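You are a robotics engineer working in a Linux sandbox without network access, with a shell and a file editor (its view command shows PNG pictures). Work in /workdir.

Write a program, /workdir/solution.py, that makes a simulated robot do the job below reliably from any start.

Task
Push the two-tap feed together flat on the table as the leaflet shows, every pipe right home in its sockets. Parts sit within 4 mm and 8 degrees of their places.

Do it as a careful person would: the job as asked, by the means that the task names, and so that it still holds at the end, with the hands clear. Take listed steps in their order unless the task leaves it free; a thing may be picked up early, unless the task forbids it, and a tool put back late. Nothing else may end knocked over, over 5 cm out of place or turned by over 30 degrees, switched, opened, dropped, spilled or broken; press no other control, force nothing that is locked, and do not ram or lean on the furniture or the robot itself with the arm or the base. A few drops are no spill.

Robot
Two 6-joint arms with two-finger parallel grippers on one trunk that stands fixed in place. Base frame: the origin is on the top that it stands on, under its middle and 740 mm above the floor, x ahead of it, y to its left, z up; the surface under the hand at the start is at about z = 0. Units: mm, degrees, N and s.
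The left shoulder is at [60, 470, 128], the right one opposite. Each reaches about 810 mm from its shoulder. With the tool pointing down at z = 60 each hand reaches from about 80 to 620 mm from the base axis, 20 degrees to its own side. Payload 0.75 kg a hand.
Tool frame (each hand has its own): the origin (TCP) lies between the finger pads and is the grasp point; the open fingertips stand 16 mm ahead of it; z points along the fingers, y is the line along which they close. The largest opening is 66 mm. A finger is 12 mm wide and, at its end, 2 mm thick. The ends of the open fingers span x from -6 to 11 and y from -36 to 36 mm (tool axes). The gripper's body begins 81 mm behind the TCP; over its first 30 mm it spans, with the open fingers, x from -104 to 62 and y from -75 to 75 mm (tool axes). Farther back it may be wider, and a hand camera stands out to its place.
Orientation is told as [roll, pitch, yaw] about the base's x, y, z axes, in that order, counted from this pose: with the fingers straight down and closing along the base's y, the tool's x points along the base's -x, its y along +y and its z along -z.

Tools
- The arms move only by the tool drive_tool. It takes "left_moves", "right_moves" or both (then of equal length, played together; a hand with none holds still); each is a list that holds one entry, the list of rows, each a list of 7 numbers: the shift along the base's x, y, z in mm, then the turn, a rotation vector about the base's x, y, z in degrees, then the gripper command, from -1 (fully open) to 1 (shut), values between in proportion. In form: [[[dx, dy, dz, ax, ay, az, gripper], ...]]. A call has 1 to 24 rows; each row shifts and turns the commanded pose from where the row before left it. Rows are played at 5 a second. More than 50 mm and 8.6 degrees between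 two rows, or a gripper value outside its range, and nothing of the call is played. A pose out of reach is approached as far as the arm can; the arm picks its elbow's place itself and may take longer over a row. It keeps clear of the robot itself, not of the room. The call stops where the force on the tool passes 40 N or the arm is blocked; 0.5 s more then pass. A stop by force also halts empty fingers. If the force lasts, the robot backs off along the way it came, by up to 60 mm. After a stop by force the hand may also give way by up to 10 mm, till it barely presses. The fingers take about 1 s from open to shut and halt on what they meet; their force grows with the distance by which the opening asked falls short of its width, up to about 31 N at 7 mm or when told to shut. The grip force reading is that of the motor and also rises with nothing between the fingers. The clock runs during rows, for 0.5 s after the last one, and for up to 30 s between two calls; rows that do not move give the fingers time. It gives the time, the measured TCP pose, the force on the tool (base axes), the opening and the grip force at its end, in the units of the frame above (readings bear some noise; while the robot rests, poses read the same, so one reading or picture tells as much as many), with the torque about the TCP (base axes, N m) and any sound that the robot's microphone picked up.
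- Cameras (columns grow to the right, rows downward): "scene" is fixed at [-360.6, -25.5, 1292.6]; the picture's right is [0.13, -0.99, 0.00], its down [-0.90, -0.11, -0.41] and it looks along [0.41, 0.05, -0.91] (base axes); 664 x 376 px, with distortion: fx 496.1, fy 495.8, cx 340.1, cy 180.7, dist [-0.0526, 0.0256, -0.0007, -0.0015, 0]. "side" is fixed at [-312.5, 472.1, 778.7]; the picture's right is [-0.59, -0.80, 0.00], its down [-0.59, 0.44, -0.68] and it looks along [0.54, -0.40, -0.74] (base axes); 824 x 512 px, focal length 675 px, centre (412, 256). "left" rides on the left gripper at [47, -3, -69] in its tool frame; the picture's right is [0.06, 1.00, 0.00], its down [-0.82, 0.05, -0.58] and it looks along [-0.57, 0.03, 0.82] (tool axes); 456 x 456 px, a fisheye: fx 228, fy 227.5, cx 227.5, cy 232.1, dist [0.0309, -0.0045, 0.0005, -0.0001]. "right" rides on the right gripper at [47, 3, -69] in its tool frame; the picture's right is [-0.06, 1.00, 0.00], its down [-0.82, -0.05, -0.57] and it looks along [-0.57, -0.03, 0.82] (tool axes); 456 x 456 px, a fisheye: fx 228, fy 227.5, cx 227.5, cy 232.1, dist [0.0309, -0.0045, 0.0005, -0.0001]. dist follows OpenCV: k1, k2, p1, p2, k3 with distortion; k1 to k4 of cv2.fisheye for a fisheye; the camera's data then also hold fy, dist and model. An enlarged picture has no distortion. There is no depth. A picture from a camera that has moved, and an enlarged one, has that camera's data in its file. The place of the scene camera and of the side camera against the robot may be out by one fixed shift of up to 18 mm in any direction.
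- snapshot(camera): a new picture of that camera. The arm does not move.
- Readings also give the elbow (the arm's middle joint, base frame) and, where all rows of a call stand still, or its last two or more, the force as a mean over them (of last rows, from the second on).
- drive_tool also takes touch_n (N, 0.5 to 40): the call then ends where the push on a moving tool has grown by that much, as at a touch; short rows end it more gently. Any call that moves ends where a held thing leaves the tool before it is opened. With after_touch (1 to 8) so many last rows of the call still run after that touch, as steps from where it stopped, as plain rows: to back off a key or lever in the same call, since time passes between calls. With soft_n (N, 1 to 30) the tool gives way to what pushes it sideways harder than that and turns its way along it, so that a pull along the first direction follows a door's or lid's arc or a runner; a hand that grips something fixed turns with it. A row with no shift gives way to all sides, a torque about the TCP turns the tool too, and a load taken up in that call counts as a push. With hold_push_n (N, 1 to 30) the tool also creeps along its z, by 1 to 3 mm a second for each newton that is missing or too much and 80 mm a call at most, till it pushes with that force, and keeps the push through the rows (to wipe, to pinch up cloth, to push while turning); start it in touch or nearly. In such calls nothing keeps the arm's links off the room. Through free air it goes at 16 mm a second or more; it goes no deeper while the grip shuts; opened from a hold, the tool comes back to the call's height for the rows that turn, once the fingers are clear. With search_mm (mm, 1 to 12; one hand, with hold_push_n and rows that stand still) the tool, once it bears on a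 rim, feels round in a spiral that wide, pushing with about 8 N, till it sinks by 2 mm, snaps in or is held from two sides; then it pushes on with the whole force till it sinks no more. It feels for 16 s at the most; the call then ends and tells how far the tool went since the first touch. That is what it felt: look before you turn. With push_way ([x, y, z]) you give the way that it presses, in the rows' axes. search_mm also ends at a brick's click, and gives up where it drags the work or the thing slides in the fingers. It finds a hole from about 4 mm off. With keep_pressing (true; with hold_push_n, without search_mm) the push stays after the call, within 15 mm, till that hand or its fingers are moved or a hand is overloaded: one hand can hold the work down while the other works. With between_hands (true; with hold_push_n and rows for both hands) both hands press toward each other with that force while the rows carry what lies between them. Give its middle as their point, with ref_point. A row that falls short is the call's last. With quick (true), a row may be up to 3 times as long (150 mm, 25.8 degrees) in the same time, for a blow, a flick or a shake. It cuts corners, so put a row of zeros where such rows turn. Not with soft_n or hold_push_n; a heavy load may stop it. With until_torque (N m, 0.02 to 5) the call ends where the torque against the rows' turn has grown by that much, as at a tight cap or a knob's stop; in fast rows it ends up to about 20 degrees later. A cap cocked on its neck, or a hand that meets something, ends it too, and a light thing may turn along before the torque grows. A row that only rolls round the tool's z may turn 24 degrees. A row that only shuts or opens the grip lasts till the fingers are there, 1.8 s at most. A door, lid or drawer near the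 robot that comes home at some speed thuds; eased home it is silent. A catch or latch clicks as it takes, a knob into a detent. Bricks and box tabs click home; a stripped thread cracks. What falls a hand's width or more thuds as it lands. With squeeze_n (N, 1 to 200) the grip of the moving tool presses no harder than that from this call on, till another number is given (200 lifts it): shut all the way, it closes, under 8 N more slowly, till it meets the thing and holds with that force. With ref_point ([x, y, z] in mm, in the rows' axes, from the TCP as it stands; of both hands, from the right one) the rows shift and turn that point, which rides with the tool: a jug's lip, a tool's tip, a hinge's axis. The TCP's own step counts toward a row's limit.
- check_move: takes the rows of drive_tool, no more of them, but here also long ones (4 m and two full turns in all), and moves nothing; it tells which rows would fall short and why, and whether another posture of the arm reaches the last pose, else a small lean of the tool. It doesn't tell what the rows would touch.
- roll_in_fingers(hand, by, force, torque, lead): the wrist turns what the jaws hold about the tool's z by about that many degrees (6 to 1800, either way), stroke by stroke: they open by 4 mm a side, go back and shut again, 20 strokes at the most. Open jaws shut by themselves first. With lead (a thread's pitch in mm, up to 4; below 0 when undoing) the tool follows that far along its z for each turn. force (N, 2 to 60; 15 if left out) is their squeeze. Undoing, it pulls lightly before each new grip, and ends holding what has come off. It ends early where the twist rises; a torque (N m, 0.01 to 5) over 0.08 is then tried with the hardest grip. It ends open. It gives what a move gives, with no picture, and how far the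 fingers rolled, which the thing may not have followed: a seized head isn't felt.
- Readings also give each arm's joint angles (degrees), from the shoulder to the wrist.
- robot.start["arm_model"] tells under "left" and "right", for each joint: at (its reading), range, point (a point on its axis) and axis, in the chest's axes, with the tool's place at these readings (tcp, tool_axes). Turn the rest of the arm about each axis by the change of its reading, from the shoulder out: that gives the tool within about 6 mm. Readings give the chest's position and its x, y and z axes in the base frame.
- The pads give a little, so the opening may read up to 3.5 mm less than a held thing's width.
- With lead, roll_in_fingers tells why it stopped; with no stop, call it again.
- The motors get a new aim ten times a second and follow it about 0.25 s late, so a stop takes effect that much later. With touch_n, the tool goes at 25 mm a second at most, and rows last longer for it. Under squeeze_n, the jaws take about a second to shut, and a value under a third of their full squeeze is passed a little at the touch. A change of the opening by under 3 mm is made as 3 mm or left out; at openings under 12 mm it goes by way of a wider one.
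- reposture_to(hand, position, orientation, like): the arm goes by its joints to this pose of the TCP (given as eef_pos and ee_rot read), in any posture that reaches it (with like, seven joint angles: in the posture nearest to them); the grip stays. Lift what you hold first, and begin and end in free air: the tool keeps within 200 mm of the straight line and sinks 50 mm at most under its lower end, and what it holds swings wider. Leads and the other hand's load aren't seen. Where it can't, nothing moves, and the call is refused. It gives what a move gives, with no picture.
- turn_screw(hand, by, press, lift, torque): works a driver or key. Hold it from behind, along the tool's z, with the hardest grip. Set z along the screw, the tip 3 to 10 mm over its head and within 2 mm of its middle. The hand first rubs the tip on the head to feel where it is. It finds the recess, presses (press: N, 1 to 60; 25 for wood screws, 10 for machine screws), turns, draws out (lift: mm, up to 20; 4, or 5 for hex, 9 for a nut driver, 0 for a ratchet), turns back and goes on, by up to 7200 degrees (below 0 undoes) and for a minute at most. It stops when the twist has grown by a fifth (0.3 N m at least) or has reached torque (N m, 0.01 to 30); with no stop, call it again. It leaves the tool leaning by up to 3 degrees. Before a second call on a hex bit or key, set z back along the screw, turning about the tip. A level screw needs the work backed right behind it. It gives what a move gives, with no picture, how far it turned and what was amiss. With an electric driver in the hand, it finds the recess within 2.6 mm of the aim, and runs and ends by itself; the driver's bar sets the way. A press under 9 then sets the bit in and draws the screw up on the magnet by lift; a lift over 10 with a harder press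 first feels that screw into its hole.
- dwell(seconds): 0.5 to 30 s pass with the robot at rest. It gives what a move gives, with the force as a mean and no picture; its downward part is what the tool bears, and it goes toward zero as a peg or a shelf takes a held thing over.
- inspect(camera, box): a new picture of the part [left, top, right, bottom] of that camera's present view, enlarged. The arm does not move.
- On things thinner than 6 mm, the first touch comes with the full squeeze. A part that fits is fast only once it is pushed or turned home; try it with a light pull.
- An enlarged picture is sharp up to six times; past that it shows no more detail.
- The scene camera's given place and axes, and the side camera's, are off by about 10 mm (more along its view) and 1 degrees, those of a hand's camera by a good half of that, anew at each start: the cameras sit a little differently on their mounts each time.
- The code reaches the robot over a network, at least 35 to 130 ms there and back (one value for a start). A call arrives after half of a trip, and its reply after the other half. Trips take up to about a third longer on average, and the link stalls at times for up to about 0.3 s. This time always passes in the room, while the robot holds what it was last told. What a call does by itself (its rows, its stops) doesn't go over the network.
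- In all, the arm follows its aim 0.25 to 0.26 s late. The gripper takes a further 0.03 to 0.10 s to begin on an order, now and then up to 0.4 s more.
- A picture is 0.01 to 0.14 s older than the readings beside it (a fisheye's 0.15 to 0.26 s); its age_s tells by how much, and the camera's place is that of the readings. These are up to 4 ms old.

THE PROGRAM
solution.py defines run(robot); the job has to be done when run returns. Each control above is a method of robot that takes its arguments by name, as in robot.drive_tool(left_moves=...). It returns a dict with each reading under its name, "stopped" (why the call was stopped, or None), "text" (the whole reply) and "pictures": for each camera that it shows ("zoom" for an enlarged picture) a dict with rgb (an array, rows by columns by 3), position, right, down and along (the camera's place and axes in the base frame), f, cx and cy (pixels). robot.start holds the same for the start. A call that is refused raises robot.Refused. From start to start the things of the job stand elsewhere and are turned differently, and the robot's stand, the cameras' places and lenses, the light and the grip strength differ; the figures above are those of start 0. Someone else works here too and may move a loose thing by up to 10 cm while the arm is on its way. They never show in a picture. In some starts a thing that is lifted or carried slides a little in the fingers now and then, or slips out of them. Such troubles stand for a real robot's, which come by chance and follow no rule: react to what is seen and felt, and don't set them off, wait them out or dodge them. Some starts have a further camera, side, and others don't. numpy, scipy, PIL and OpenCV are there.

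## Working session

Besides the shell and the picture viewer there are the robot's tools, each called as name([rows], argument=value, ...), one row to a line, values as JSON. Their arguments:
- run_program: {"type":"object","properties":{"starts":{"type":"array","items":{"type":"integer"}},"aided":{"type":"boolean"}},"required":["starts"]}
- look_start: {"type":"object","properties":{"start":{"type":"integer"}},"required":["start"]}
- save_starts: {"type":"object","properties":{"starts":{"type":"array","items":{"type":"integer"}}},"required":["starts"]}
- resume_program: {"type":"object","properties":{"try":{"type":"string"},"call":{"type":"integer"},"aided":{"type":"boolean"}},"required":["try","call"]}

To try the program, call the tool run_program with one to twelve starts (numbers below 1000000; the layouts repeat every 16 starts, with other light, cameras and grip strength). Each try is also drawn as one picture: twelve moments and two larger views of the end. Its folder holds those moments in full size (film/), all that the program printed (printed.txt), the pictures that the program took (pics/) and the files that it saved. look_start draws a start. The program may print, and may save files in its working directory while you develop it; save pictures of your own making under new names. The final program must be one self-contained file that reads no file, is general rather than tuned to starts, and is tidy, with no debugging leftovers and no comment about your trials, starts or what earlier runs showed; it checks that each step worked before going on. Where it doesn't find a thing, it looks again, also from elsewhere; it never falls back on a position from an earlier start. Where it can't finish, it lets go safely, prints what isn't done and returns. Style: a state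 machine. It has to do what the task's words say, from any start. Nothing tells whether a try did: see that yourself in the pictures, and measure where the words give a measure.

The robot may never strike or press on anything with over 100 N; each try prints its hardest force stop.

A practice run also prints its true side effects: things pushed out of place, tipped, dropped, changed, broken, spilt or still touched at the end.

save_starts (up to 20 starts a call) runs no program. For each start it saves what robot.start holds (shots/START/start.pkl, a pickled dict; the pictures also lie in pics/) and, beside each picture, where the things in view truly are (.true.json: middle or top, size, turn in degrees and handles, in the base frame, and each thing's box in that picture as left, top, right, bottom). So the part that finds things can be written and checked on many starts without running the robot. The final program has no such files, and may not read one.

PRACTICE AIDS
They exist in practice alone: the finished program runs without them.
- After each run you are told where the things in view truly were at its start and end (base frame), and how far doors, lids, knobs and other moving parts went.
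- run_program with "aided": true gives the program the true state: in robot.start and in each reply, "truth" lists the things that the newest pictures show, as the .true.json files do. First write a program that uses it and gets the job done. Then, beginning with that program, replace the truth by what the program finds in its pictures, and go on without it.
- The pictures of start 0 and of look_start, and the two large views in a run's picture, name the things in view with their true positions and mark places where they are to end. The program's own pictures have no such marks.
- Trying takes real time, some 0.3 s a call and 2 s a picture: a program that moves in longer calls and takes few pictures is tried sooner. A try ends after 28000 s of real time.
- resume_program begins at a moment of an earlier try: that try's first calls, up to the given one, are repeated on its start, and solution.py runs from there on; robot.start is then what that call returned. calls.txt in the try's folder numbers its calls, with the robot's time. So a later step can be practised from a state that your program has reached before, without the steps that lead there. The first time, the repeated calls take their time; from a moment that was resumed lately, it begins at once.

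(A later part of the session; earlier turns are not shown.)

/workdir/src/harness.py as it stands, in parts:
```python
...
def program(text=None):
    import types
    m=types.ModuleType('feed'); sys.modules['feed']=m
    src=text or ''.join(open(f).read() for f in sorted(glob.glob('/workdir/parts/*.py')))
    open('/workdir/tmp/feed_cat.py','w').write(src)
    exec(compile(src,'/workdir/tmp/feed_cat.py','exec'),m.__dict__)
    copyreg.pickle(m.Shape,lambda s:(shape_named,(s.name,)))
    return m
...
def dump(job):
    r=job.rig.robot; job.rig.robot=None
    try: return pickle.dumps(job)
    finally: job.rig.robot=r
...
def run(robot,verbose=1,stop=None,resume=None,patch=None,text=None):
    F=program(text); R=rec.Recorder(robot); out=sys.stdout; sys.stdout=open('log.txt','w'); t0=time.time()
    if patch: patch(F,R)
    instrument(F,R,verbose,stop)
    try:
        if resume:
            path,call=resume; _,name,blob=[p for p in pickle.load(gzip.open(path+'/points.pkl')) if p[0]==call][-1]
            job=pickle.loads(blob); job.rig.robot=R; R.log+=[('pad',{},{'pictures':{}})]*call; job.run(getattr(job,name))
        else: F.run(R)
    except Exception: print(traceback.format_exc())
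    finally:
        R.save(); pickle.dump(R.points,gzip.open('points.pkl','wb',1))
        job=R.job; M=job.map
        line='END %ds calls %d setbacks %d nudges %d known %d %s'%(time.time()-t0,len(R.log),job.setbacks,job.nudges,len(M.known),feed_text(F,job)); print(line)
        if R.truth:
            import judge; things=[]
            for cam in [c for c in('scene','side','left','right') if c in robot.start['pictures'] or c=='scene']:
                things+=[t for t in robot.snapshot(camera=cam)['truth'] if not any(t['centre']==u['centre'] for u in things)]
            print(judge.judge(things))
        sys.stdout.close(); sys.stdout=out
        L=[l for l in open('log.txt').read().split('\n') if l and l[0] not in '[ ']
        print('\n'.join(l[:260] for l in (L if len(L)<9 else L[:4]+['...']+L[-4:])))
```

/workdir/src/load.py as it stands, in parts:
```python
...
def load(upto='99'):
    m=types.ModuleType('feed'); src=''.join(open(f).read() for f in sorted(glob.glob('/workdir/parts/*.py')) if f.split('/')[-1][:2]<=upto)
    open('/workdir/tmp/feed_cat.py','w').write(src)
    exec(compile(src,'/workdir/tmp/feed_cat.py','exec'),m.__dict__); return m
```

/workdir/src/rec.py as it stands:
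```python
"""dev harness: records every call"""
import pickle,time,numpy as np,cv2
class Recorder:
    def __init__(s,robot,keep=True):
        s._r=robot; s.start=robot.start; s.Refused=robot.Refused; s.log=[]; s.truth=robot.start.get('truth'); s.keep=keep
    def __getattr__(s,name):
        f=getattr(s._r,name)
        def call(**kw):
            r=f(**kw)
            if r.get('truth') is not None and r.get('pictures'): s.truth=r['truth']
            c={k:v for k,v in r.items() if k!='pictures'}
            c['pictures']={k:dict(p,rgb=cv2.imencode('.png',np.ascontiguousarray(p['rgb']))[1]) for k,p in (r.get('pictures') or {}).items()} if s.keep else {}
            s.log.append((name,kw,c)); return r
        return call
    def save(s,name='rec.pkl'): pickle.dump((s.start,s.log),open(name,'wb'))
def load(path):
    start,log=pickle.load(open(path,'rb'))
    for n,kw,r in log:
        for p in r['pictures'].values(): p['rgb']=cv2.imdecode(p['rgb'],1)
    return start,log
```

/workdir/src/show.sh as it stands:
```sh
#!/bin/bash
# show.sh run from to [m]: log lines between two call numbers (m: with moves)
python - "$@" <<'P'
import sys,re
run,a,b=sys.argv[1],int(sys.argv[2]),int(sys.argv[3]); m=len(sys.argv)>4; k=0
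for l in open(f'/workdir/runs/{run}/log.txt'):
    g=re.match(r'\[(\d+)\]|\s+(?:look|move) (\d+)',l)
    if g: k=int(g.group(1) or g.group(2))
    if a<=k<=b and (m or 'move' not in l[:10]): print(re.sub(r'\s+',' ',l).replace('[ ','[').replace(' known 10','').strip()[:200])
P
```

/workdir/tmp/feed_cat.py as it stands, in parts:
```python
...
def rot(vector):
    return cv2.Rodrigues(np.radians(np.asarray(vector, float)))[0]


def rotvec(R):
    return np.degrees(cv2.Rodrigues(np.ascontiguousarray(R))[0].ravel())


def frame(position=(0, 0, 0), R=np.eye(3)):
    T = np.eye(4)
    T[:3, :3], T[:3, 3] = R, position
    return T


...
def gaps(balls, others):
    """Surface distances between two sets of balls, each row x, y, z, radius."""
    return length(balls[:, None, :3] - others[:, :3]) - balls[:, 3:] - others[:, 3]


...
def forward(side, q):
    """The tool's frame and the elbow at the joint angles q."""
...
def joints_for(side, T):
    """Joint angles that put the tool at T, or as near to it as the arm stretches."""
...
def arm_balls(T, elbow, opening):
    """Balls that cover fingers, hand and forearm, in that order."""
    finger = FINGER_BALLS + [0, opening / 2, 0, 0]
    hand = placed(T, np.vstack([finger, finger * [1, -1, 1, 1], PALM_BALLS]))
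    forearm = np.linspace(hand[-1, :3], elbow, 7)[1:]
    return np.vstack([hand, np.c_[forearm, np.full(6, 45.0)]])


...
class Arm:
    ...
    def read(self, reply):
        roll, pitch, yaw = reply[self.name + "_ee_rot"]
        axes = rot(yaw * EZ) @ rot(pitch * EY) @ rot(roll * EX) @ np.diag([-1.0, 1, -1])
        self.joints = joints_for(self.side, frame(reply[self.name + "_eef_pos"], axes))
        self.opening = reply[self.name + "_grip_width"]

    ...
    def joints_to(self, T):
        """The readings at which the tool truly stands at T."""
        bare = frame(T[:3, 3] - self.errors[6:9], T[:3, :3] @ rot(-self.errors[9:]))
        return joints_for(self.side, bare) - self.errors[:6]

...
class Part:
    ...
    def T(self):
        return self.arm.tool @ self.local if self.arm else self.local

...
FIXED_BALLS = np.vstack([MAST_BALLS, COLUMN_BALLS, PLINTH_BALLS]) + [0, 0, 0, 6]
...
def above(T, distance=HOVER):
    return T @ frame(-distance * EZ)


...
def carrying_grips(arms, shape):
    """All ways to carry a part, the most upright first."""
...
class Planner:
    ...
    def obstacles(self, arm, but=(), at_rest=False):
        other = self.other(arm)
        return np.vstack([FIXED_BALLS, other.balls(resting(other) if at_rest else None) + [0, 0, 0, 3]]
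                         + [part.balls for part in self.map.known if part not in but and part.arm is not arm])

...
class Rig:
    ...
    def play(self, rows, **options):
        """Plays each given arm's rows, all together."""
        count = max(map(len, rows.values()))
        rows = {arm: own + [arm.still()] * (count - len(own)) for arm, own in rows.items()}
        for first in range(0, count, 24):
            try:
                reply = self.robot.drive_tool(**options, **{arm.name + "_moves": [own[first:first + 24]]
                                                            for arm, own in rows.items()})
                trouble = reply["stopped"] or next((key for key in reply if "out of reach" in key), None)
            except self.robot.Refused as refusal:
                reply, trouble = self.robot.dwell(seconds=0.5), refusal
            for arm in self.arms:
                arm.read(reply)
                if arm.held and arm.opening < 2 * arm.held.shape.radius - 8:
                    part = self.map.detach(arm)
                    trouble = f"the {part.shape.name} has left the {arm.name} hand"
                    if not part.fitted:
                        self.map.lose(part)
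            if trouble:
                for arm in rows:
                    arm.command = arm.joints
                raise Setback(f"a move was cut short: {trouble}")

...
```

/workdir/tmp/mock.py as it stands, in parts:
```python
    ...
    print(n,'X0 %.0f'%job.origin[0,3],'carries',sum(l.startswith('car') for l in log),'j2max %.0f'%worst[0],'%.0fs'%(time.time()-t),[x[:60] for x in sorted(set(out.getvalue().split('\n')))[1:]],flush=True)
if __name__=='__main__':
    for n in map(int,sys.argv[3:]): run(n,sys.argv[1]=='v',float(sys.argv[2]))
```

```bash
cd /workdir && export OMP_NUM_THREADS=1 && python tmp/t5.py 046_start5208 | cut -c1-260; python - <<'E'
import sys,pickle,gzip; sys.path[:0]=['src','tmp']
import harness,numpy as np
F=harness.program(); np.set_printoptions(precision=1,suppress=True,linewidth=200)
pts=pickle.load(gzip.open('runs/046_start5208/points.pkl'))
for k,n,b in pts:
    if k in (52,146,486,824,834,841,845,850,857,864,868,870) and n in('search','carry','fetch'):
        j=pickle.loads(b); print(k,n,j.planner.table,[(p.shape.name[0:2],p.T[:2,3].round().tolist()) for p in j.map.known if p.loose],[a.errors for a in j.arms][0])
E
bash src/show.sh 046_start5208 822 890 m
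```

```text
046_start5208 492 ['left hand out of reach, approached as far as the arm can'] row 2 (row 2: the arm would meet the robot's body; short by 5.0 mm and 0.0 degrees)
   [-9.9, 328.1, 50.3] [-2.9, 26.8, -168.3] [132.6, -9.0, 0.0, 142.2, -13.6, 71.2, -27.9] other [225.8, -327.5, 177.6]
   [3.0, 328.2, 25.1] [-2.1, 26.7, -167.6] [130.4, -6.0, 0.0, 145.9, -15.6, 64.1, -26.9] other [225.8, -327.5, 177.6]
  rows 6 [ 13.2   1.4 -28.8  -0.5   0.1   0.2  -2.4]
046_start5208 832 ['left hand out of reach, approached as far as the arm can'] row 3 (row 3: the arm would meet the robot's body; short by 12.0 mm and 1.0 degrees)
   [-0.5, 327.6, 90.2] [-0.5, -0.3, -167.0] [112.4, -34.3, 0.0, 147.7, 0.5, 66.8, -54.9] other [235.3, -339.3, 177.3]
   [-1.7, 329.6, 61.2] [-2.2, 0.7, -166.5] [112.8, -29.1, 0.0, 150.9, 0.8, 60.4, -54.1] other [235.3, -339.3, 177.4]
  rows 7 [  0.9   2.5 -38.3   1.5  -0.6   0.1  -0.6]
046_start5208 838 ['left hand out of reach, approached as far as the arm can'] row 1 (row 1: the arm would meet the robot's body; short by 6.0 mm and 0.0 degrees)
   [-7.2, 326.7, 51.1] [-1.8, 18.5, -167.2] [127.9, -15.5, 0.0, 145.4, -11.1, 66.2, -33.0] other [235.6, -339.7, 177.4]
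   [-2.6, 327.9, 41.7] [-1.6, 18.2, -166.7] [127.0, -14.8, 0.0, 147.1, -11.5, 63.4, -32.9] other [235.6, -339.7, 177.4]
  rows 6 [ 10.6   1.9 -31.2  -0.3  -0.    0.1  -2.4]
046_start5208 844 ['left hand out of reach, approached as far as the arm can'] row 2 (row 2: the arm would meet the robot's body; short by 6.0 mm and 0.0 degrees)
   [-1.5, 329.3, 83.8] [-1.6, 16.0, -167.3] [125.8, -23.2, 0.0, 143.6, -9.8, 73.0, -37.4] other [235.5, -339.5, 177.3]
   [6.4, 329.4, 55.4] [-1.8, 16.1, -167.4] [123.8, -20.0, 0.0, 147.6, -10.7, 65.8, -37.8] other [235.5, -339.5, 177.2]
  rows 6 [ 10.7   1.8 -33.4   0.2  -0.2   0.3  -0.5]
046_start5208 849 ['left hand out of reach, approached as far as the arm can'] row 2 (row 2: the arm would meet the robot's body; short by 12.0 mm and 0.0 degrees)
   [10.7, 328.4, 82.2] [2.9, -15.6, 13.2] [121.3, -23.9, 0.0, 144.3, -9.4, 72.9, 138.6] other [235.4, -339.5, 177.1]
   [15.4, 329.7, 66.3] [2.4, -16.4, 12.8] [121.2, -22.3, 0.0, 146.9, -10.6, 69.0, 139.3] other [235.4, -339.5, 177.1]
  rows 6 [  5.7   1.9 -29.4  -0.6  -0.9  -0.6  -0.5]
046_start5208 855 ['left hand out of reach, approached as far as the arm can'] row 1 (row 1: the arm would meet the robot's body; short by 7.0 mm and 0.0 degrees)
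   [1.1, 326.7, 52.7] [1.8, -15.9, 12.9] [124.4, -18.6, 0.0, 147.0, -10.3, 65.0, 142.9] other [235.4, -339.4, 177.0]
   [3.2, 328.4, 43.7] [2.1, -15.9, 12.7] [124.1, -17.4, 0.0, 148.3, -10.4, 62.6, 143.0] other [235.4, -339.4, 177.0]
  rows 6 [  7.6   1.6 -30.7   0.3  -0.4   0.1  -0.5]
046_start5208 862 ['left hand out of reach, approached as far as the arm can'] row 1 (row 1: the arm would meet the robot's body; short by 8.0 mm and 0.0 degrees)
   [16.8, 323.1, 56.7] [-14.3, -0.4, -166.8] [99.0, -19.2, 0.0, 146.3, 6.2, 66.2, -71.1] other [235.3, -339.4, 177.0]
   [16.2, 324.8, 46.4] [-14.2, -0.3, -166.8] [99.3, -17.9, 0.0, 147.6, 6.3, 63.5, -71.0] other [235.3, -339.4, 177.0]
  rows 6 [ -1.3   7.4 -32.5   0.2  -0.1  -0.1  -0.5]
046_start5208 869 ['left hand out of reach, approached as far as the arm can'] row 1 (row 1: the arm would meet the robot's body; short by 15.0 mm and 0.0 degrees)
   [23.8, 326.7, 57.2] [14.1, 0.1, 13.0] [97.4, -20.4, 0.0, 147.0, 5.5, 66.7, 107.6] other [235.3, -339.3, 177.0]
   [23.9, 325.3, 54.3] [13.8, 0.2, 13.0] [97.4, -20.0, 0.0, 147.3, 5.5, 65.6, 107.5] other [235.3, -339.3, 177.0]
  rows 6 [ -1.5   4.9 -33.2  -0.   -0.    0.1  -0.5]
52 search (np.float64(-184.0), np.float64(266.5305403424773)) [('te', [141.0, -3.0]), ('lo', [9.0, -220.0]), ('lo', [42.0, -306.0]), ('el', [124.0, -209.0]), ('el', [269.0, -278.0]), ('sh', [14.0, 325.0]), ('sh', [228.0, 101.0]), ('so', [148.0, 144.0]), ('so', [11.0, 115.0])] [ 1.4 -0.  -0.2 -1.1 -2.   1.6 -1.5  0.7  1.   0.5 -0.1 -0. ]
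146 carry (np.float64(-184.0), np.float64(264.1385631657266)) [('te', [138.0, -1.0]), ('lo', [7.0, -217.0]), ('lo', [41.0, -303.0]), ('el', [122.0, -206.0]), ('el', [267.0, -275.0]), ('sh', [12.0, 328.0]), ('sh', [226.0, 104.0]), ('sh', [-87.0, 120.0]), ('so', [146.0, 147.0]), ('so', [8.0, 117.0])] [ 1.   0.1 -0.3 -1.  -2.   1.3 -5.8  2.4  0.1  0.1  0.1 -0.1]
486 fetch (np.float64(-184.0), np.float64(264.1385631657266)) [('sh', [13.0, 328.0]), ('sh', [238.0, 121.0]), ('sh', [-87.0, 118.0]), ('so', [140.0, 239.0]), ('so', [-20.0, 200.0])] [ 0.9 -0.  -0.2 -1.  -2.1  1.2 -6.4  1.2 -0.2 -0.  -0.1 -0.1]
824 carry (np.float64(-184.0), np.float64(264.1385631657266)) [('sh', [12.0, 327.0])] [ 0.9  0.1 -0.2 -0.9 -2.1  1.2 -5.9 -1.6  0.3  0.3 -0.1  0. ]
834 fetch (np.float64(-184.0), np.float64(264.1385631657266)) [('sh', [12.0, 326.0])] [ 0.9  0.1 -0.2 -0.9 -2.1  1.2 -5.4 -0.8  0.7  0.4 -0.   0. ]
841 carry (np.float64(-184.0), np.float64(264.1385631657266)) [('sh', [12.0, 326.0])] [ 0.9  0.1 -0.2 -0.9 -2.1  1.2 -5.6 -0.3  0.8  0.5 -0.   0.1]
845 carry (np.float64(-184.0), np.float64(264.1385631657266)) [('sh', [12.0, 326.0])] [ 0.9  0.1 -0.2 -0.9 -2.1  1.2 -5.6 -0.5  1.   0.4 -0.   0.1]
850 carry (np.float64(-184.0), np.float64(264.1385631657266)) [('sh', [12.0, 326.0])] [ 0.9  0.1 -0.2 -0.9 -2.1  1.1 -6.4  1.6  0.3 -0.1  0.1  0.1]
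857 carry (np.float64(-184.0), np.float64(264.1385631657266)) [('sh', [12.0, 326.0])] [ 0.9  0.1 -0.2 -0.9 -2.1  1.1 -6.6  1.4  0.5 -0.   0.   0. ]
864 carry (np.float64(-184.0), np.float64(264.1385631657266)) [('sh', [12.0, 326.0])] [ 0.9  0.1 -0.2 -0.9 -2.1  1.2 -5.8  0.5 -0.2 -0.1  0.1  0. ]
look 824 l+r seen 166/0.91 err [-4.1 -0.7 0. ]
[824] DECIDE right socket socket right (1492s) tee [175.9 3.9] -85.3 le 2.2(-2.2,1.4,-1.4) re 1.1(1.1,-0.3,-0.4) rsp -0.4(0.5,0.1,-0.9) ls -0.7(-5.8,2.2,-2.2)
[824] RELAY branch pipe short pipe (1492s)
[824] CARRY branch pipe short pipe left (1492s)
move 827 r n=1 miss [3. -3.5 2. -1.5 -1. -1.3] F [0. 0. 1.2]
move 830 l n=3 miss [-1.5 -3.8 5.3 -1.6 0.6 -0.2] F [0.9 -1.1 2. ]
look 831 l seen 59/0.67 err [-0.1 1.3 -0. ]
Setback: a move was cut short: left hand out of reach, approached as far as the arm can
[832] RECOVER branch pipe short pipe left (1507s)
[834] DECIDE branch pipe short pipe left (1508s) tee [176.2 4.4] -85.4 le 2.3(-2.3,1.3,-1.4) re 1.2(1.2,-0.1,-0.4) ls -0.6(-5.6,1.9,-2.2) rs -0.8(0.0,0.7,-1.0)
[834] FETCH branch pipe short pipe left (1508s)
move 835 l n=1 miss [3.9 2.1 -1.9 0.3 -0.2 -0.3] F [-1.7 -2.7 -2.4]
look 836 l seen 66/0.75 err [-0.1 1.3 -0. ]
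move 837 l n=1 miss [-1.4 -0.1 0.5 0.2 -0.1 -0. ] F [-2.1 -2.7 -1.3]
Setback: a move was cut short: left hand out of reach, approached as far as the arm can
[838] RECOVER branch pipe short pipe left (1511s)
[841] DECIDE branch pipe short pipe left (1513s) tee [176.3 4.4] -85.4 le 2.3(-2.3,1.2,-1.2) re 1.2(1.2,0.1,-0.3) ls -0.4(-5.2,1.7,-1.9) rs -0.6(0.2,0.7,-0.9)
[841] RELAY branch pipe short pipe (1513s)
[841] CARRY branch pipe short pipe left (1513s)
move 842 l n=1 miss [-2.5 0.4 1.4 -0.2 0.2 -0.1] F [1.1 1.5 1.9]
look 843 l seen 53/0.60 err [-0.1 1.4 -0. ]
Setback: a move was cut short: left hand out of reach, approached as far as the arm can
[844] RECOVER branch pipe short pipe left (1515s)
[845] DECIDE branch pipe short pipe left (1515s) tee [176.3 4.4] -85.5 le 2.4(-2.4,1.1,-1.1) re 1.2(1.2,0.2,-0.2) ls -0.5(-5.1,1.7,-1.8) rs -0.4(0.4,0.6,-0.8)
[845] RELAY branch pipe short pipe (1515s)
[845] CARRY branch pipe short pipe left (1515s)
move 847 l n=3 miss [3.7 -2.7 -1.9 0. 0.5 0.5] F [-1.5 -3.7 -1.1]
look 848 l seen 76/0.84 err [-0. 1.4 -0. ]
Setback: a move was cut short: left hand out of reach, approached as far as the arm can
[849] RECOVER branch pipe short pipe left (1520s)
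[850] DECIDE branch pipe short pipe left (1521s) tee [176.3 4.1] -85.6 le 1.7(-1.7,1.2,-1.2) re 1.0(1.0,0.4,-0.1) ls -0.6(-4.6,1.8,-1.9) rs -0.3(0.3,0.7,-0.6)
[850] RELAY branch pipe short pipe (1521s)
[850] CARRY branch pipe short pipe left (1521s)
move 851 l n=1 miss [-1.2 3.8 -1.2 0.6 -0.4 -0.4] F [1.4 2.7 -1.7]
look 852 l seen 69/0.77 err [0. 1.4 -0. ]
move 853 l n=1 miss [-3.3 -2.3 1.5 -0.4 0. -0.4] F [-3.1 -2.4 -0.7]
move 854 l n=1 miss [0.5 -0.2 -0.1 -0.4 0.3 -0. ] F [-1.7 -1.3 0.9]
Setback: a move was cut short: left hand out of reach, approached as far as the arm can
[855] RECOVER branch pipe short pipe left (1524s)
[857] DECIDE branch pipe short pipe left (1525s) tee [176.3 4.1] -85.6 le 1.7(-1.7,1.2,-1.2) re 1.0(1.0,0.5,-0.1) ls -0.6(-4.6,1.8,-1.9) rs -0.2(0.4,0.7,-0.5)
[857] RELAY branch pipe short pipe (1525s)
[857] CARRY branch pipe short pipe left (1525s)
move 859 l n=1 miss [1. -2.6 -0.2 0.4 0.3 -0.1] F [-1.4 -2.4 -1.6]
look 860 l seen 77/0.86 err [-0.1 1.4 -0. ]
move 861 l n=1 miss [-0.1 -1.4 1.4 -0.2 0.1 0.2] F [-0.5 -3.3 -1.2]
Setback: a move was cut short: left hand out of reach, approached as far as the arm can
[862] RECOVER branch pipe short pipe left (1531s)
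[864] DECIDE branch pipe short pipe left (1532s) tee [176.3 4.1] -85.7 le 1.9(-1.9,1.1,-1.1) re 0.9(0.9,0.5,-0.0) ls -0.4(-4.5,1.6,-1.8) rs -0.2(0.6,0.7,-0.4)
[864] RELAY branch pipe short pipe (1532s)
[864] CARRY branch pipe short pipe left (1532s)
move 866 l n=1 miss [1.8 -2.1 0.8 0.7 -0.3 0.1] F [-0.7 -2.5 -0.6]
look 867 l seen 77/0.86 err [-0.1 1.3 -0. ]
move 868 l n=1 miss [0.2 1.4 1.9 0. -0.1 -0. ] F [1.1 1.7 0.5]
Setback: a move was cut short: left hand out of reach, approached as far as the arm can
[869] RECOVER branch pipe short pipe left (1537s)
[871] DECIDE branch pipe short pipe left (1539s) tee [176.4 4.2] -85.7 le 1.9(-1.9,1.1,-1.1) re 0.9(0.9,0.5,0.0) ls -0.3(-4.5,1.4,-1.7) rs -0.2(0.7,0.6,-0.3)
[871] RELAY branch pipe short pipe (1539s)
[871] CARRY branch pipe short pipe left (1539s)
move 873 l n=1 miss [-0.5 -0.8 -2. 1.1 -0.6 0.1] F [-0.6 -1.2 -1.5]
look 874 l seen 59/0.67 err [-0.1 1.3 -0. ]
move 875 l n=1 miss [-0.5 -0.2 1.5 -0.2 0.1 -0.2] F [-0.2 0.7 -1.3]
move 876 l n=1 miss [1.5 -1.1 -0.5 0.1 0.1 0. ] F [0.4 -2.1 -0.6]
move 877 l n=1 miss [-1.8 -0.4 0.9 -0.2 0.2 0. ] F [-0.1 -0.9 -0.1]
move 878 l n=1 miss [-1.6 -0.1 0.5 -0.1 0.1 0.1] F [-1.3 -2.5 -2.5]
move 881 l n=3 miss [-2.7 1.9 -8.5 0.7 0.1 0.4] F [-2.3 3.4 -0.1]
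look 882 l seen 60/0.98 err [-1.8 -2.4 -0.1]
move 883 l n=1 miss [3.2 -3.4 1.4 -0.1 -0.2 -0.1] F [-0.2 -1.8 0.3]
move 884 l n=1 miss [0.5 1.1 -0.2 -0.2 -0.1 -0.2] F [2.5 -3.2 1.2]
look 887 l seen 71/0.81 err [-2. -2. -0.]
[887] DECIDE branch pipe short pipe left (1558s) tee [176.1 3.9] -85.7 le 1.5(-1.5,0.8,-1.2) re 0.7(0.7,0.4,0.1) ls -0.4(-5.1,1.3,-2.5) rs -0.1(0.7,0.4,-0.1)
[887] FETCH branch pipe short pipe right (1558s)
move 889 l n=1 miss [-1.9 -1.4 8.9 -0.3 -0.9 0.1] F [1. -0.2 1.6]
move 890 r n=1 miss [2.1 -0.9 -10.8 -1.2 -0.1 -0.3] F [-1.9 -3.9 -0.8]
```

```bash
cd /workdir && export OMP_NUM_THREADS=1 && cat > tmp/t7.py <<'E'
import sys,pickle,gzip,glob,os,re; sys.path[:0]=['src','tmp']
import harness,numpy as np
F=harness.program(); np.set_printoptions(precision=1,suppress=True,linewidth=200)
cache='tmp/oor.pkl'; seen=pickle.load(open(cache,'rb')) if os.path.exists(cache) else {}
for p in sorted(glob.glob('runs/*/rec.pkl')):
    run=p.split('/')[1]
    if run in seen or run<'018': continue
    try: start,log=pickle.load(open(p,'rb'))
    except Exception: continue
    ev=[];ok=[]
    for k,(n,kw,r) in enumerate(log):
        if n!='drive_tool': continue
        key=[x for x in r if 'out of reach' in x]
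        if key: ev.append((k+1,'right' if 'right' in key[0] else 'left',r[key[0]],{x:v for x,v in r.items() if x!='pictures'}))
        else:
            for side in('left','right'):
                if side+'_moves' in kw: ok.append((k+1,side,r[side+'_eef_pos'],r[side+'_ee_rot'],r[side+'_grip_width']))
    seen[run]=(ev,ok)
pickle.dump(seen,open(cache,'wb'))
def pose(pos,rpy):
    roll,pitch,yaw=rpy; return F.frame(pos,F.rot(yaw*F.EZ)@F.rot(pitch*F.EY)@F.rot(roll*F.EX)@np.diag([-1.,1,-1]))
def room(side,T,op):
    s=1 if side=='left' else -1; q=F.joints_for(s,T); B=F.arm_balls(T,F.forward(s,q)[1],op); G=F.gaps(B,F.FIXED_BALLS); i,j=np.unravel_index(G.argmin(),G.shape); return G.min(),i,j,B[i],F.FIXED_BALLS[j],q
if __name__=='__main__':
  for run,(ev,ok) in seen.items():
    for k,side,text,r in ev:
        g,i,j,b,f,q=room(side,pose(r[side+'_eef_pos'],r[side+'_ee_rot']),r[side+'_grip_width'])
        print(run,k,side[0],re.sub(r'.*: the arm would','',text)[:44],'room %.1f'%g,i,b,f,q)
  tight=[]
  for run,(ev,ok) in seen.items():
    for k,side,pos,rpy,op in ok:
        if np.hypot(pos[0]-60,abs(pos[1])-470)<190:
            g,i,j,b,f,q=room(side,pose(pos,rpy),op)
            if g<12: tight.append((g,run,k,i,b,f,q))
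  for t in sorted(tight,key=lambda t:t[0])[:25]: print('ok %.1f'%t[0],*t[1:])
E
python tmp/t7.py | cut -c1-220
```

```text
018_start1 175 r  meet the robot's body; short by 4.0 mm and  room 0.0 2 [ -31.6 -386.2   81.3   10. ] [ -35. -435.   50.   48.] [153.4 -17.8 144.7 -15.8  74.2 -38.1]
018_start1 176 r  meet the robot's body; short by 19.0 mm and room 0.0 2 [ -31.3 -386.    80.9   10. ] [ -35. -435.   50.   48.] [153.3 -17.8 144.7 -15.9  74.1 -38.2]
018_start1 181 r  meet the robot's body; short by 9.0 mm and  room 5.8 3 [ -32.7 -383.3   93.8   14. ] [ -35. -435.   50.   48.] [153.7 -17.7 145.1 -18.6  74.4 -35.5]
018_start1 182 r  meet the robot's body; short by 18.0 mm and room 5.7 3 [ -32.5 -383.4   93.7   14. ] [ -35. -435.   50.   48.] [153.7 -17.8 145.1 -18.6  74.4 -35.5]
018_start1 187 r  meet the robot's body; short by 13.0 mm and room 6.3 3 [ -31.6 -381.8   92.7   14. ] [ -35. -435.   50.   48.] [153.5 -17.2 145.1 -19.1  74.5 -34.9]
018_start1 188 r  meet the robot's body; short by 19.0 mm and room 6.1 3 [ -31.5 -382.1   92.8   14. ] [ -35. -435.   50.   48.] [153.6 -17.3 145.2 -19.2  74.5 -34.8]
018_start1 192 r  meet the robot's body; short by 8.0 mm and  room 6.5 3 [ -31.6 -382.5   93.9   14. ] [ -35. -435.   50.   48.] [153.6 -17.7 145.2 -19.   74.7 -34.7]
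018_start1 193 r  meet the robot's body; short by 20.0 mm and room 6.4 3 [ -31.5 -382.7   94.    14. ] [ -35. -435.   50.   48.] [153.6 -17.7 145.1 -18.9  74.7 -34.6]
018_start1 197 r  meet the robot's body; short by 11.0 mm and room 7.2 3 [ -29.7 -380.7   92.7   14. ] [ -35. -435.   50.   48.] [153.4 -17.6 145.5 -19.7  74.4 -34.7]
018_start1 198 r  meet the robot's body; short by 22.0 mm and room 7.0 3 [ -29.7 -381.1   92.8   14. ] [ -35. -435.   50.   48.] [153.5 -17.6 145.5 -19.6  74.4 -34.8]
018_start1 207 r row 5 (row 5: joint 5 at its end (1 is at th room 189.8 36 [  94.8 -506.1  429.7   45. ] [  60. -470.  125.   74.] [133.9 -20.7  88.1  43.4 125.7 -23.4]
018_start1 208 r row 1 (row 1: joint 5 at its end (1 is at th room 189.8 36 [  93.7 -505.4  429.9   45. ] [  60. -470.  125.   74.] [133.6 -20.4  88.   43.8 125.7 -23.1]
018_start1 211 r row 1 (row 1: joint 5 at its end (1 is at th room 189.8 36 [  93.6 -505.1  430.    45. ] [  60. -470.  125.   74.] [133.8 -20.4  87.5  44.4 125.7 -21. ]
018_start1 213 r row 7 (row 7: joint 1 at its end (1 is at th room 153.1 6 [-211.5 -519.7  224.     5. ] [-102. -505.   50.   48.] [175.1  -6.3  99.8  26.2  99.5  24.6]
018_start1 218 r  meet the robot's body; short by 12.0 mm and room -7.4 0 [  90.1 -445.   185.     5. ] [  60. -470.  125.   74.] [110.5 -46.  139.4  -9.5 112.3 -96.6]
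018_start1 224 r row 13 (row 13: joint 4 at its end (1 is at  room 172.2 34 [  72.3 -506.   413.7   45. ] [  60. -470.  125.   74.] [ 108.9  -37.9  120.8  175.    86.5 -148.1]
018_start1 228 r row 1 (row 1: joint 4 at its end (1 is at th room 173.4 34 [  71.7 -504.6  415.1   45. ] [  60. -470.  125.   74.] [ 108.6  -37.6  120.1  175.2   87.2 -147.9]
018_start1 231 r row 19 (row 19: the arm is stretched; short  room 189.5 36 [ -70.3 -404.8  396.9   45. ] [  60. -470.  125.   74.] [153.4  17.2  16.7  -6.3  81.7 -53.5]
018_start1 232 r row 1 (row 1: the arm is stretched; short by room 189.5 36 [ -74.9 -403.1  394.2   45. ] [  60. -470.  125.   74.] [153.6  18.3  14.3  -6.9  83.1 -53.6]
018_start9 542 r  meet the robot's body; short by 11.0 mm and room 0.8 9 [  90.9 -354.4   84.7   14. ] [  60. -470.   40.  113.] [ 49.8 -19.8 149.3  23.4  70.   43.2]
018_start9 543 r  meet the robot's body; short by 13.0 mm and room 0.7 9 [  90.9 -354.4   84.6   14. ] [  60. -470.   40.  113.] [ 49.8 -19.7 149.2  23.4  70.   43.2]
018_start9 544 r  meet the robot's body; short by 17.0 mm and room 0.5 9 [  90.8 -354.5   84.5   14. ] [  60. -470.   40.  113.] [ 49.8 -19.7 149.3  23.4  70.   43.2]
018_start9 550 r  meet the robot's body; short by 14.0 mm and room 0.6 9 [  92.5 -356.    87.3   14. ] [  60. -470.   40.  113.] [ 49.6 -19.4 148.6  22.6  71.3  43.5]
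018_start9 551 r  meet the robot's body; short by 15.0 mm and room 0.5 9 [  92.3 -356.1   87.2   14. ] [  60. -470.   40.  113.] [ 49.7 -19.4 148.6  22.6  71.3  43.5]
018_start9 552 r  meet the robot's body; short by 18.0 mm and room 0.3 9 [  92.2 -356.2   87.1   14. ] [  60. -470.   40.  113.] [ 49.7 -19.4 148.6  22.6  71.3  43.5]
018_start9 557 r  meet the robot's body; short by 10.0 mm and room 1.3 8 [  88.8 -355.    77.5   10. ] [  60. -470.   40.  113.] [ 48.8 -19.9 148.2  22.2  72.1  42.7]
018_start9 558 r  meet the robot's body; short by 17.0 mm and room 1.1 8 [  88.8 -355.2   77.4   10. ] [  60. -470.   40.  113.] [ 48.8 -19.9 148.3  22.2  72.1  42.6]
018_start9 562 r  meet the robot's body; short by 9.0 mm and  room 0.8 8 [  88.6 -356.5   80.2   10. ] [  60. -470.   40.  113.] [ 48.6 -21.2 148.4  22.1  72.6  42.5]
018_start9 563 r  meet the robot's body; short by 19.0 mm and room 0.4 8 [  88.6 -356.9   80.1   10. ] [  60. -470.   40.  113.] [ 48.6 -21.4 148.5  22.1  72.5  42.5]
018_start9 567 r  meet the robot's body; short by 5.0 mm and  room 0.4 8 [  89.8 -356.5   78.3   10. ] [  60. -470.   40.  113.] [ 48.5 -20.1 148.2  21.9  72.5  41.9]
018_start9 568 r  meet the robot's body; short by 20.0 mm and room 0.3 8 [  89.7 -356.7   78.6   10. ] [  60. -470.   40.  113.] [ 48.5 -20.3 148.2  21.8  72.6  42. ]
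018_start9 573 r  meet the robot's body; short by 10.0 mm and room -3.8 7 [  89.4 -361.6   69.6    7. ] [  60. -470.   40.  113.] [ 47.5 -20.9 148.2  20.3  73.3  40.3]
018_start9 577 r  meet the robot's body; short by 3.0 mm and  room -3.7 9 [  95.1 -361.5   87.    14. ] [  60. -470.   40.  113.] [ 48.4 -21.4 149.6  21.5  70.9  43. ]
018_start9 578 r  meet the robot's body; short by 18.0 mm and room -3.8 8 [  91.5 -360.9   76.4   10. ] [  60. -470.   40.  113.] [ 48.  -21.4 149.1  20.7  71.7  42.9]
018_start9 580 r  meet the robot's body; short by 13.0 mm and room -0.3 8 [  92.7 -357.9   77.6   10. ] [  60. -470.   40.  113.] [ 48.2 -21.5 148.6  21.1  71.6  42.5]
018_start9 582 r  meet the robot's body; short by 32.0 mm and room 0.2 8 [  92.4 -357.2   77.6   10. ] [  60. -470.   40.  113.] [ 48.4 -21.5 148.7  21.2  71.4  42.7]
018_start9 587 r row 9 (row 9: joint 5 at its end (1 is at th room 189.8 36 [  46.6 -529.1  427.8   45. ] [  60. -470.  125.   74.] [ 77.3 -22.7  91.6 -46.5 125.5  42.3]
018_start9 589 r row 1 (row 1: joint 5 at its end (1 is at th room 189.8 36 [  47.2 -527.7  428.1   45. ] [  60. -470.  125.   74.] [ 77.5 -22.4  91.2 -47.2 125.6  41.8]
018_start9 598 r row 7 (row 7: the arm can't take that pose f room 62.5 31 [  98.8 -461.7  302.1   45. ] [  60. -470.  125.   74.] [ 12.1 -53.2 155.5 -67.5   6.6 -68.4]
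018_start9 601 r row 2 (row 2: the arm can't take that pose f room 68.8 31 [  99.9 -461.5  308.3   45. ] [  60. -470.  125.   74.] [  12.   -53.2  154.1   -9.4   11.4 -127.5]
018_start9 608 r row 10 (row 10: joint 5 at its end (1 is at  room 140.5 27 [ 275.  -363.2  190.8   30. ] [  60. -470.   40.  113.] [ 34.8   5.3 117.7 -61.7 125.3 -83.7]
018_start9 613 r row 5 (row 5: joint 5 at its end (1 is at th room 41.6 17 [ 117.7 -424.3  235.4   17. ] [  60. -470.  125.   74.] [ 47.5 -25.4 144.3 -45.2 125.4 -28.3]
018_start9 616 r row 1 (row 1: joint 5 at its end (1 is at th room 41.1 17 [ 118.2 -423.6  234.1   17. ] [  60. -470.  125.   74.] [ 47.5 -24.8 144.3 -45.2 125.4 -28. ]
022_start1 166 r  meet the robot's body; short by 11.0 mm and room 8.8 9 [  -9.5 -355.6   63.2   14. ] [  60. -470.   40.  113.] [116.4 -15.2 147.9   1.6  61.8  98. ]
022_start1 174 r  meet the robot's body; short by 6.0 mm and  room 7.0 3 [  -8.9 -356.2   56.3   14. ] [  60. -470.   40.  113.] [118.5 -13.3 148.1   2.   60.3 -80.3]
022_start1 182 r  meet the robot's body; short by 6.0 mm and  room 7.1 10 [   0.9 -349.1   75.1   19. ] [  60. -470.   40.  113.] [100.1 -12.1 148.8  15.3  61.7  74.5]
024_start10 555 l  meet the robot's body; short by 4.0 mm and  room -1.6 17 [  3.   49.5 106.1  17. ] [ 0.  0. 70. 46.] [105.3  16.2 114.5 -34.   60.3 -59.3]
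024_start7 56 r  meet the robot's body; short by 12.0 mm and room -8.8 27 [-72.  -56.6 293.4  30. ] [-67.2   0.  300.   36. ] [116.3  11.6  80.    8.3  93.1  76.8]
031_start1013 193 r  meet the robot's body; short by 4.0 mm and  room 6.7 12 [  81.7 -351.4  104.4   17. ] [  60. -470.   40.  113.] [ 73.7 -11.6 151.4  28.2  52.9  51.7]
031_start29 56 r  meet the robot's body; short by 18.0 mm and room -7.6 27 [-107.6  -14.5  236.8   30. ] [-56.   0. 260.  36.] [117.   18.9  80.3   7.9  85.5  59.5]
032_start2002 58 r  meet the robot's body; short by 23.0 mm and room -11.7 27 [-69.4 -54.2 297.5  30. ] [-67.2   0.  300.   36. ] [115.8  10.3  81.2   8.3  90.3  74.5]
032_start30 596 r  meet the robot's body; short by 20.0 mm and room -15.5 23 [-54.  -37.1 236.3  17. ] [-50.4   0.  240.   36. ] [107.1   5.2 101.6  20.4  55.2 141. ]
038_start5204 58 r  meet the robot's body; short by 20.0 mm and room -7.1 27 [-107.7  -17.2  237.7   30. ] [-56.   0. 260.  36.] [115.9  17.8  81.1  12.1  86.3  55.3]
038_start5205 197 r  meet the robot's body; short by 5.0 mm and  room 6.0 12 [  83.5 -350.5  100.4   17. ] [  60. -470.   40.  113.] [ 72.8 -10.7 151.6  29.7  52.2  48.9]
046_start5208 492 l  meet the robot's body; short by 5.0 mm and  room 8.8 9 [-10.  353.9  47.3  14. ] [ 60. 470.  40. 113.] [130.4  -6.1 145.9 -15.6  64.1 -26.9]
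046_start5208 832 l  meet the robot's body; short by 12.0 mm and room 14.3 9 [ -3.7 351.8  84.1  14. ] [ 60. 470.  40. 113.] [112.8 -29.1 150.9   0.8  60.4 -54.2]
046_start5208 838 l  meet the robot's body; short by 6.0 mm and  room 12.3 9 [-12.6 353.6  64.4  14. ] [ 60. 470.  40. 113.] [127.  -14.9 147.1 -11.5  63.4 -32.9]
046_start5208 844 l  meet the robot's body; short by 6.0 mm and  room 12.4 8 [  2.8 349.8  64.7  10. ] [ 60. 470.  40. 113.] [123.8 -20.  147.6 -10.6  65.9 -37.8]
046_start5208 849 l  meet the robot's body; short by 12.0 mm and room 13.9 1 [  8.3 348.7  63.2   7. ] [ 60. 470.  40. 113.] [121.3 -22.3 146.9 -10.7  69.1 139.4]
046_start5208 855 l  meet the robot's body; short by 7.0 mm and  room 16.4 3 [-11.  347.9  64.7  14. ] [ 60. 470.  40. 113.] [124.  -17.4 148.2 -10.4  62.7 142.9]
046_start5208 862 l  meet the robot's body; short by 8.0 mm and  room 12.4 9 [ 15.9 342.   73.3  14. ] [ 60. 470.  40. 113.] [ 99.3 -17.9 147.6   6.3  63.5 -71. ]
046_start5208 869 l  meet the robot's body; short by 15.0 mm and room 14.4 1 [ 16.  344.1  56.2   7. ] [ 60. 470.  40. 113.] [ 97.4 -19.9 147.2   5.4  65.7 107.5]
ok -6.8 018_start9 574 7 [  89.2 -365.    70.4    7. ] [  60. -470.   40.  113.] [ 47.4 -21.  148.   21.1  73.2  39.3]
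ok -5.8 018_start9 579 8 [  92.2 -363.8   77.7   10. ] [  60. -470.   40.  113.] [ 48.3 -21.5 148.7  21.1  71.5  42.4]
ok -5.3 018_start9 581 8 [  92.  -363.2   77.7   10. ] [  60. -470.   40.  113.] [ 48.4 -21.5 148.6  21.4  71.4  42. ]
ok -5.3 018_start9 569 8 [  89.2 -362.8   78.7   10. ] [  60. -470.   40.  113.] [ 48.5 -20.4 148.3  22.1  72.5  41.4]
ok -5.2 018_start9 564 8 [  88.  -362.9   80.2   10. ] [  60. -470.   40.  113.] [ 48.6 -21.3 148.5  22.1  72.6  42.2]
ok -4.9 018_start9 546 9 [  89.6 -360.1   84.2   14. ] [  60. -470.   40.  113.] [ 50.1 -19.6 149.3  23.5  69.8  43.1]
ok -4.8 018_start9 559 8 [  88.1 -361.5   77.5   10. ] [  60. -470.   40.  113.] [ 48.8 -20.  148.3  22.4  72.   42.1]
ok -4.6 018_start9 554 9 [  91.9 -361.6   87.2   14. ] [  60. -470.   40.  113.] [ 49.6 -19.5 148.7  22.9  71.   43.2]
ok -2.6 046_start7049 556 10 [  66.6 -344.2   69.9   19. ] [  60. -470.   40.  113.] [ 84.6 -14.7 150.3   0.7  57.8  89.6]
ok -2.4 018_start1 178 2 [ -27.2 -389.5   81.1   10. ] [ -35. -435.   50.   48.] [152.5 -17.8 144.8 -16.6  73.9 -38.1]
ok -1.6 046_start7049 557 10 [  67.  -343.4   70.4   19. ] [  60. -470.   40.  113.] [ 84.5 -14.5 150.1   0.7  58.   89.3]
ok -0.8 022_start1 176 3 [  -7.  -364.6   57.7   14. ] [  60. -470.   40.  113.] [118.3 -13.1 148.3   2.4  60.2 -80.2]
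ok -0.3 018_start1 173 1 [ -31.4 -388.6   78.9    7. ] [ -35. -435.   50.   48.] [153.7 -18.6 143.4 -14.2  76.2 -39.1]
ok -0.2 046_start7049 555 10 [  67.2 -342.9   73.9   19. ] [  60. -470.   40.  113.] [ 84.7 -15.2 149.8   0.6  58.9  89.2]
ok -0.1 018_start1 172 1 [ -31.4 -388.5   79.     7. ] [ -35. -435.   50.   48.] [153.7 -18.6 143.4 -14.2  76.2 -39.1]
ok 0.0 022_start1 183 10 [   3.2 -356.7   77.1   19. ] [  60. -470.   40.  113.] [100.1 -12.2 148.8  15.4  61.7  74.5]
ok 0.1 018_start1 199 0 [ -13.3 -380.6   63.8    5. ] [  60. -470.   40.  113.] [153.5 -17.7 145.5 -19.6  74.4 -34.8]
ok 0.1 018_start1 184 2 [ -24.2 -387.2   81.1   10. ] [ -35. -435.   50.   48.] [153.7 -17.7 145.2 -18.7  74.4 -35.5]
ok 0.1 018_start1 194 0 [ -15.7 -382.7   64.6    5. ] [  60. -470.   40.  113.] [153.7 -17.7 145.2 -18.9  74.7 -34.6]
ok 0.3 018_start1 189 0 [ -15.1 -381.7   63.5    5. ] [  60. -470.   40.  113.] [153.5 -17.3 145.2 -19.1  74.5 -34.9]
ok 0.3 038_start5201 163 11 [  76.3 -339.6   79.8   24. ] [  60. -470.   40.  113.] [ 71.4  -8.1 149.2  22.3  60.8  38.7]
ok 1.2 031_start1013 195 11 [  55.3 -337.2   78.    24. ] [  60. -470.   40.  113.] [ 74.1 -11.5 151.5  28.2  52.6  51.6]
ok 1.4 038_start5201 162 11 [  76.6 -338.4   79.5   24. ] [  60. -470.   40.  113.] [ 71.4  -7.9 149.   22.3  60.6  38.8]
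ok 1.5 022_start1 168 9 [  -7.4 -363.4   64.6   14. ] [  60. -470.   40.  113.] [116.5 -15.1 148.    1.7  61.7  98. ]
ok 1.9 024_start9 616 10 [  52.6 -340.2   71.9   19. ] [  60. -470.   40.  113.] [ 88.4 -13.7 149.2   2.3  58.8  92.8]
```

```bash
cd /workdir && export OMP_NUM_THREADS=1 && python - <<'E'
import sys,pickle,gzip; sys.path[:0]=['src','tmp']
import harness,numpy as np
F=harness.program(); np.set_printoptions(precision=1,suppress=True,linewidth=200)
def rooms(j,g,T):
    P=j.planner; ob=P.obstacles(g.arm,[j.part],at_rest=True)
    return [P.room(g.arm,g.arm.joints_to(F.above(T@g.T,h)),g.opening,ob) for h in (0,15,35,65)]
for run,ks in (('046_start5208',(486,824,834,841,845,850,857,864,871)),('038_start5205',range(150,215)),('031_start1013',range(150,215)),('038_start5201',range(150,165)),('046_start7049',range(545,557))):
  pts=pickle.load(gzip.open(f'runs/{run}/points.pkl'))
  for k,n,b in pts:
    if k in ks and n in('carry','fetch'):
        j=pickle.loads(b); print(run,k,n,j.part.T[:2,3],np.array(rooms(j,j.grip,j.part.T)),F.rotvec(j.grip.T[:3,:3]),j.grip.opening)
        if k in(824,): 
            R=[(min(rooms(j,g,j.part.T)),i) for i,g in enumerate(F.carrying_grips([j.grip.arm],j.part.shape))]; print([(round(r),i) for r,i in R if r>2])
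E
```

```text
046_start5208 486 fetch [ 12.6 327.5] [12.6 19.2 29.4 41.5] [175.7   0.   39. ] 46.0
046_start5208 824 carry [ 12.3 326.7] [ 4.5 10.3 19.  31. ] [180.  -0.   0.] 36.0
[(3, 6), (5, 13), (5, 14), (17, 19), (5, 21), (17, 24), (3, 26), (3, 28), (3, 31), (8, 32), (8, 33), (16, 38), (6, 40), (16, 45), (6, 47), (4, 50), (4, 52), (18, 60), (18, 61), (27, 67), (27, 72), (6, 73), (4, 79), (17, 80), (17, 81), (8, 82), (8, 83), (20, 86), (10, 87), (11, 88), (3, 89), (10, 92), (20, 93), (3, 94), (11, 95), (27, 108), (27, 109), (18, 114), (29, 115), (30, 120), (18, 121), (21, 128), (21, 129), (12, 130), (12, 131), (16, 134), (16, 135), (12, 136), (10, 137), (17, 140), (18, 141), (10, 142), (12, 143), (22, 156), (22, 157), (16, 162), (16, 163), (18, 168), (18, 169)]
046_start5208 834 fetch [ 11.9 326.3] [13.2 19.7 28.6 39.1] [178.    0.   26.6] 46.0
046_start5208 841 carry [ 11.9 326.3] [ 5.3 12.5 20.4 31.2] [178.5   0.   23.5] 36.0
046_start5208 845 carry [ 11.9 326.4] [ 5.3 12.4 20.4 31.1] [  0. 165.  -0.] 36.0
046_start5208 850 carry [ 12.  326.4] [17.2 24.  31.8 42.3] [  0. 165.  -0.] 36.0
046_start5208 857 carry [ 12.  326.4] [ 8.4 15.3 23.2 34. ] [-168.    0.    0.] 36.0
046_start5208 864 carry [ 11.9 326.4] [ 8.4 15.4 23.2 34.1] [  0.  179.   18.8] 36.0
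046_start5208 871 carry [ 11.9 326.3] [16.  21.9 28.8 42.4] [-166.6    2.3  -21.9] 36.0
038_start5205 176 carry [ 226.7 -119.9] [50.  63.  69.  82.6] [180.   0.   0.] 52.0
038_start5205 192 fetch [  -7.9 -292. ] [ 3.3 10.9 20.6 35. ] [  -0. -155.   -0.] 46.0
038_start5205 200 carry [  -7.2 -292.5] [13.9 17.1 21.8 29.5] [180.   0.   0.] 46.0
038_start5205 214 fetch [ 198.8 -140. ] [14.4 28.  46.1 55.4] [175.7   0.   39. ] 46.0
031_start1013 174 carry [ 228.3 -121.2] [50.  65.  71.7 85. ] [180.   0.   0.] 52.0
031_start1013 189 fetch [  -6.1 -292.1] [ 3.5 11.2 20.7 35.2] [  -0. -155.   -0.] 46.0
031_start1013 196 carry [  -6.  -292.3] [11.3 14.4 18.9 26.4] [180.   0.   0.] 46.0
031_start1013 211 fetch [ 200.8 -139. ] [14.4 28.  46.1 56.2] [175.7   0.   39. ] 46.0
038_start5201 157 fetch [  11.3 -324.1] [ 3.9 11.  20.2 31.4] [  -0. -155.   -0.] 46.0
046_start7049 548 carry [  68.  -318.3] [ 3.2 10.7 18.7 30.5] [  0.  179.  -18.8] 42.0
```

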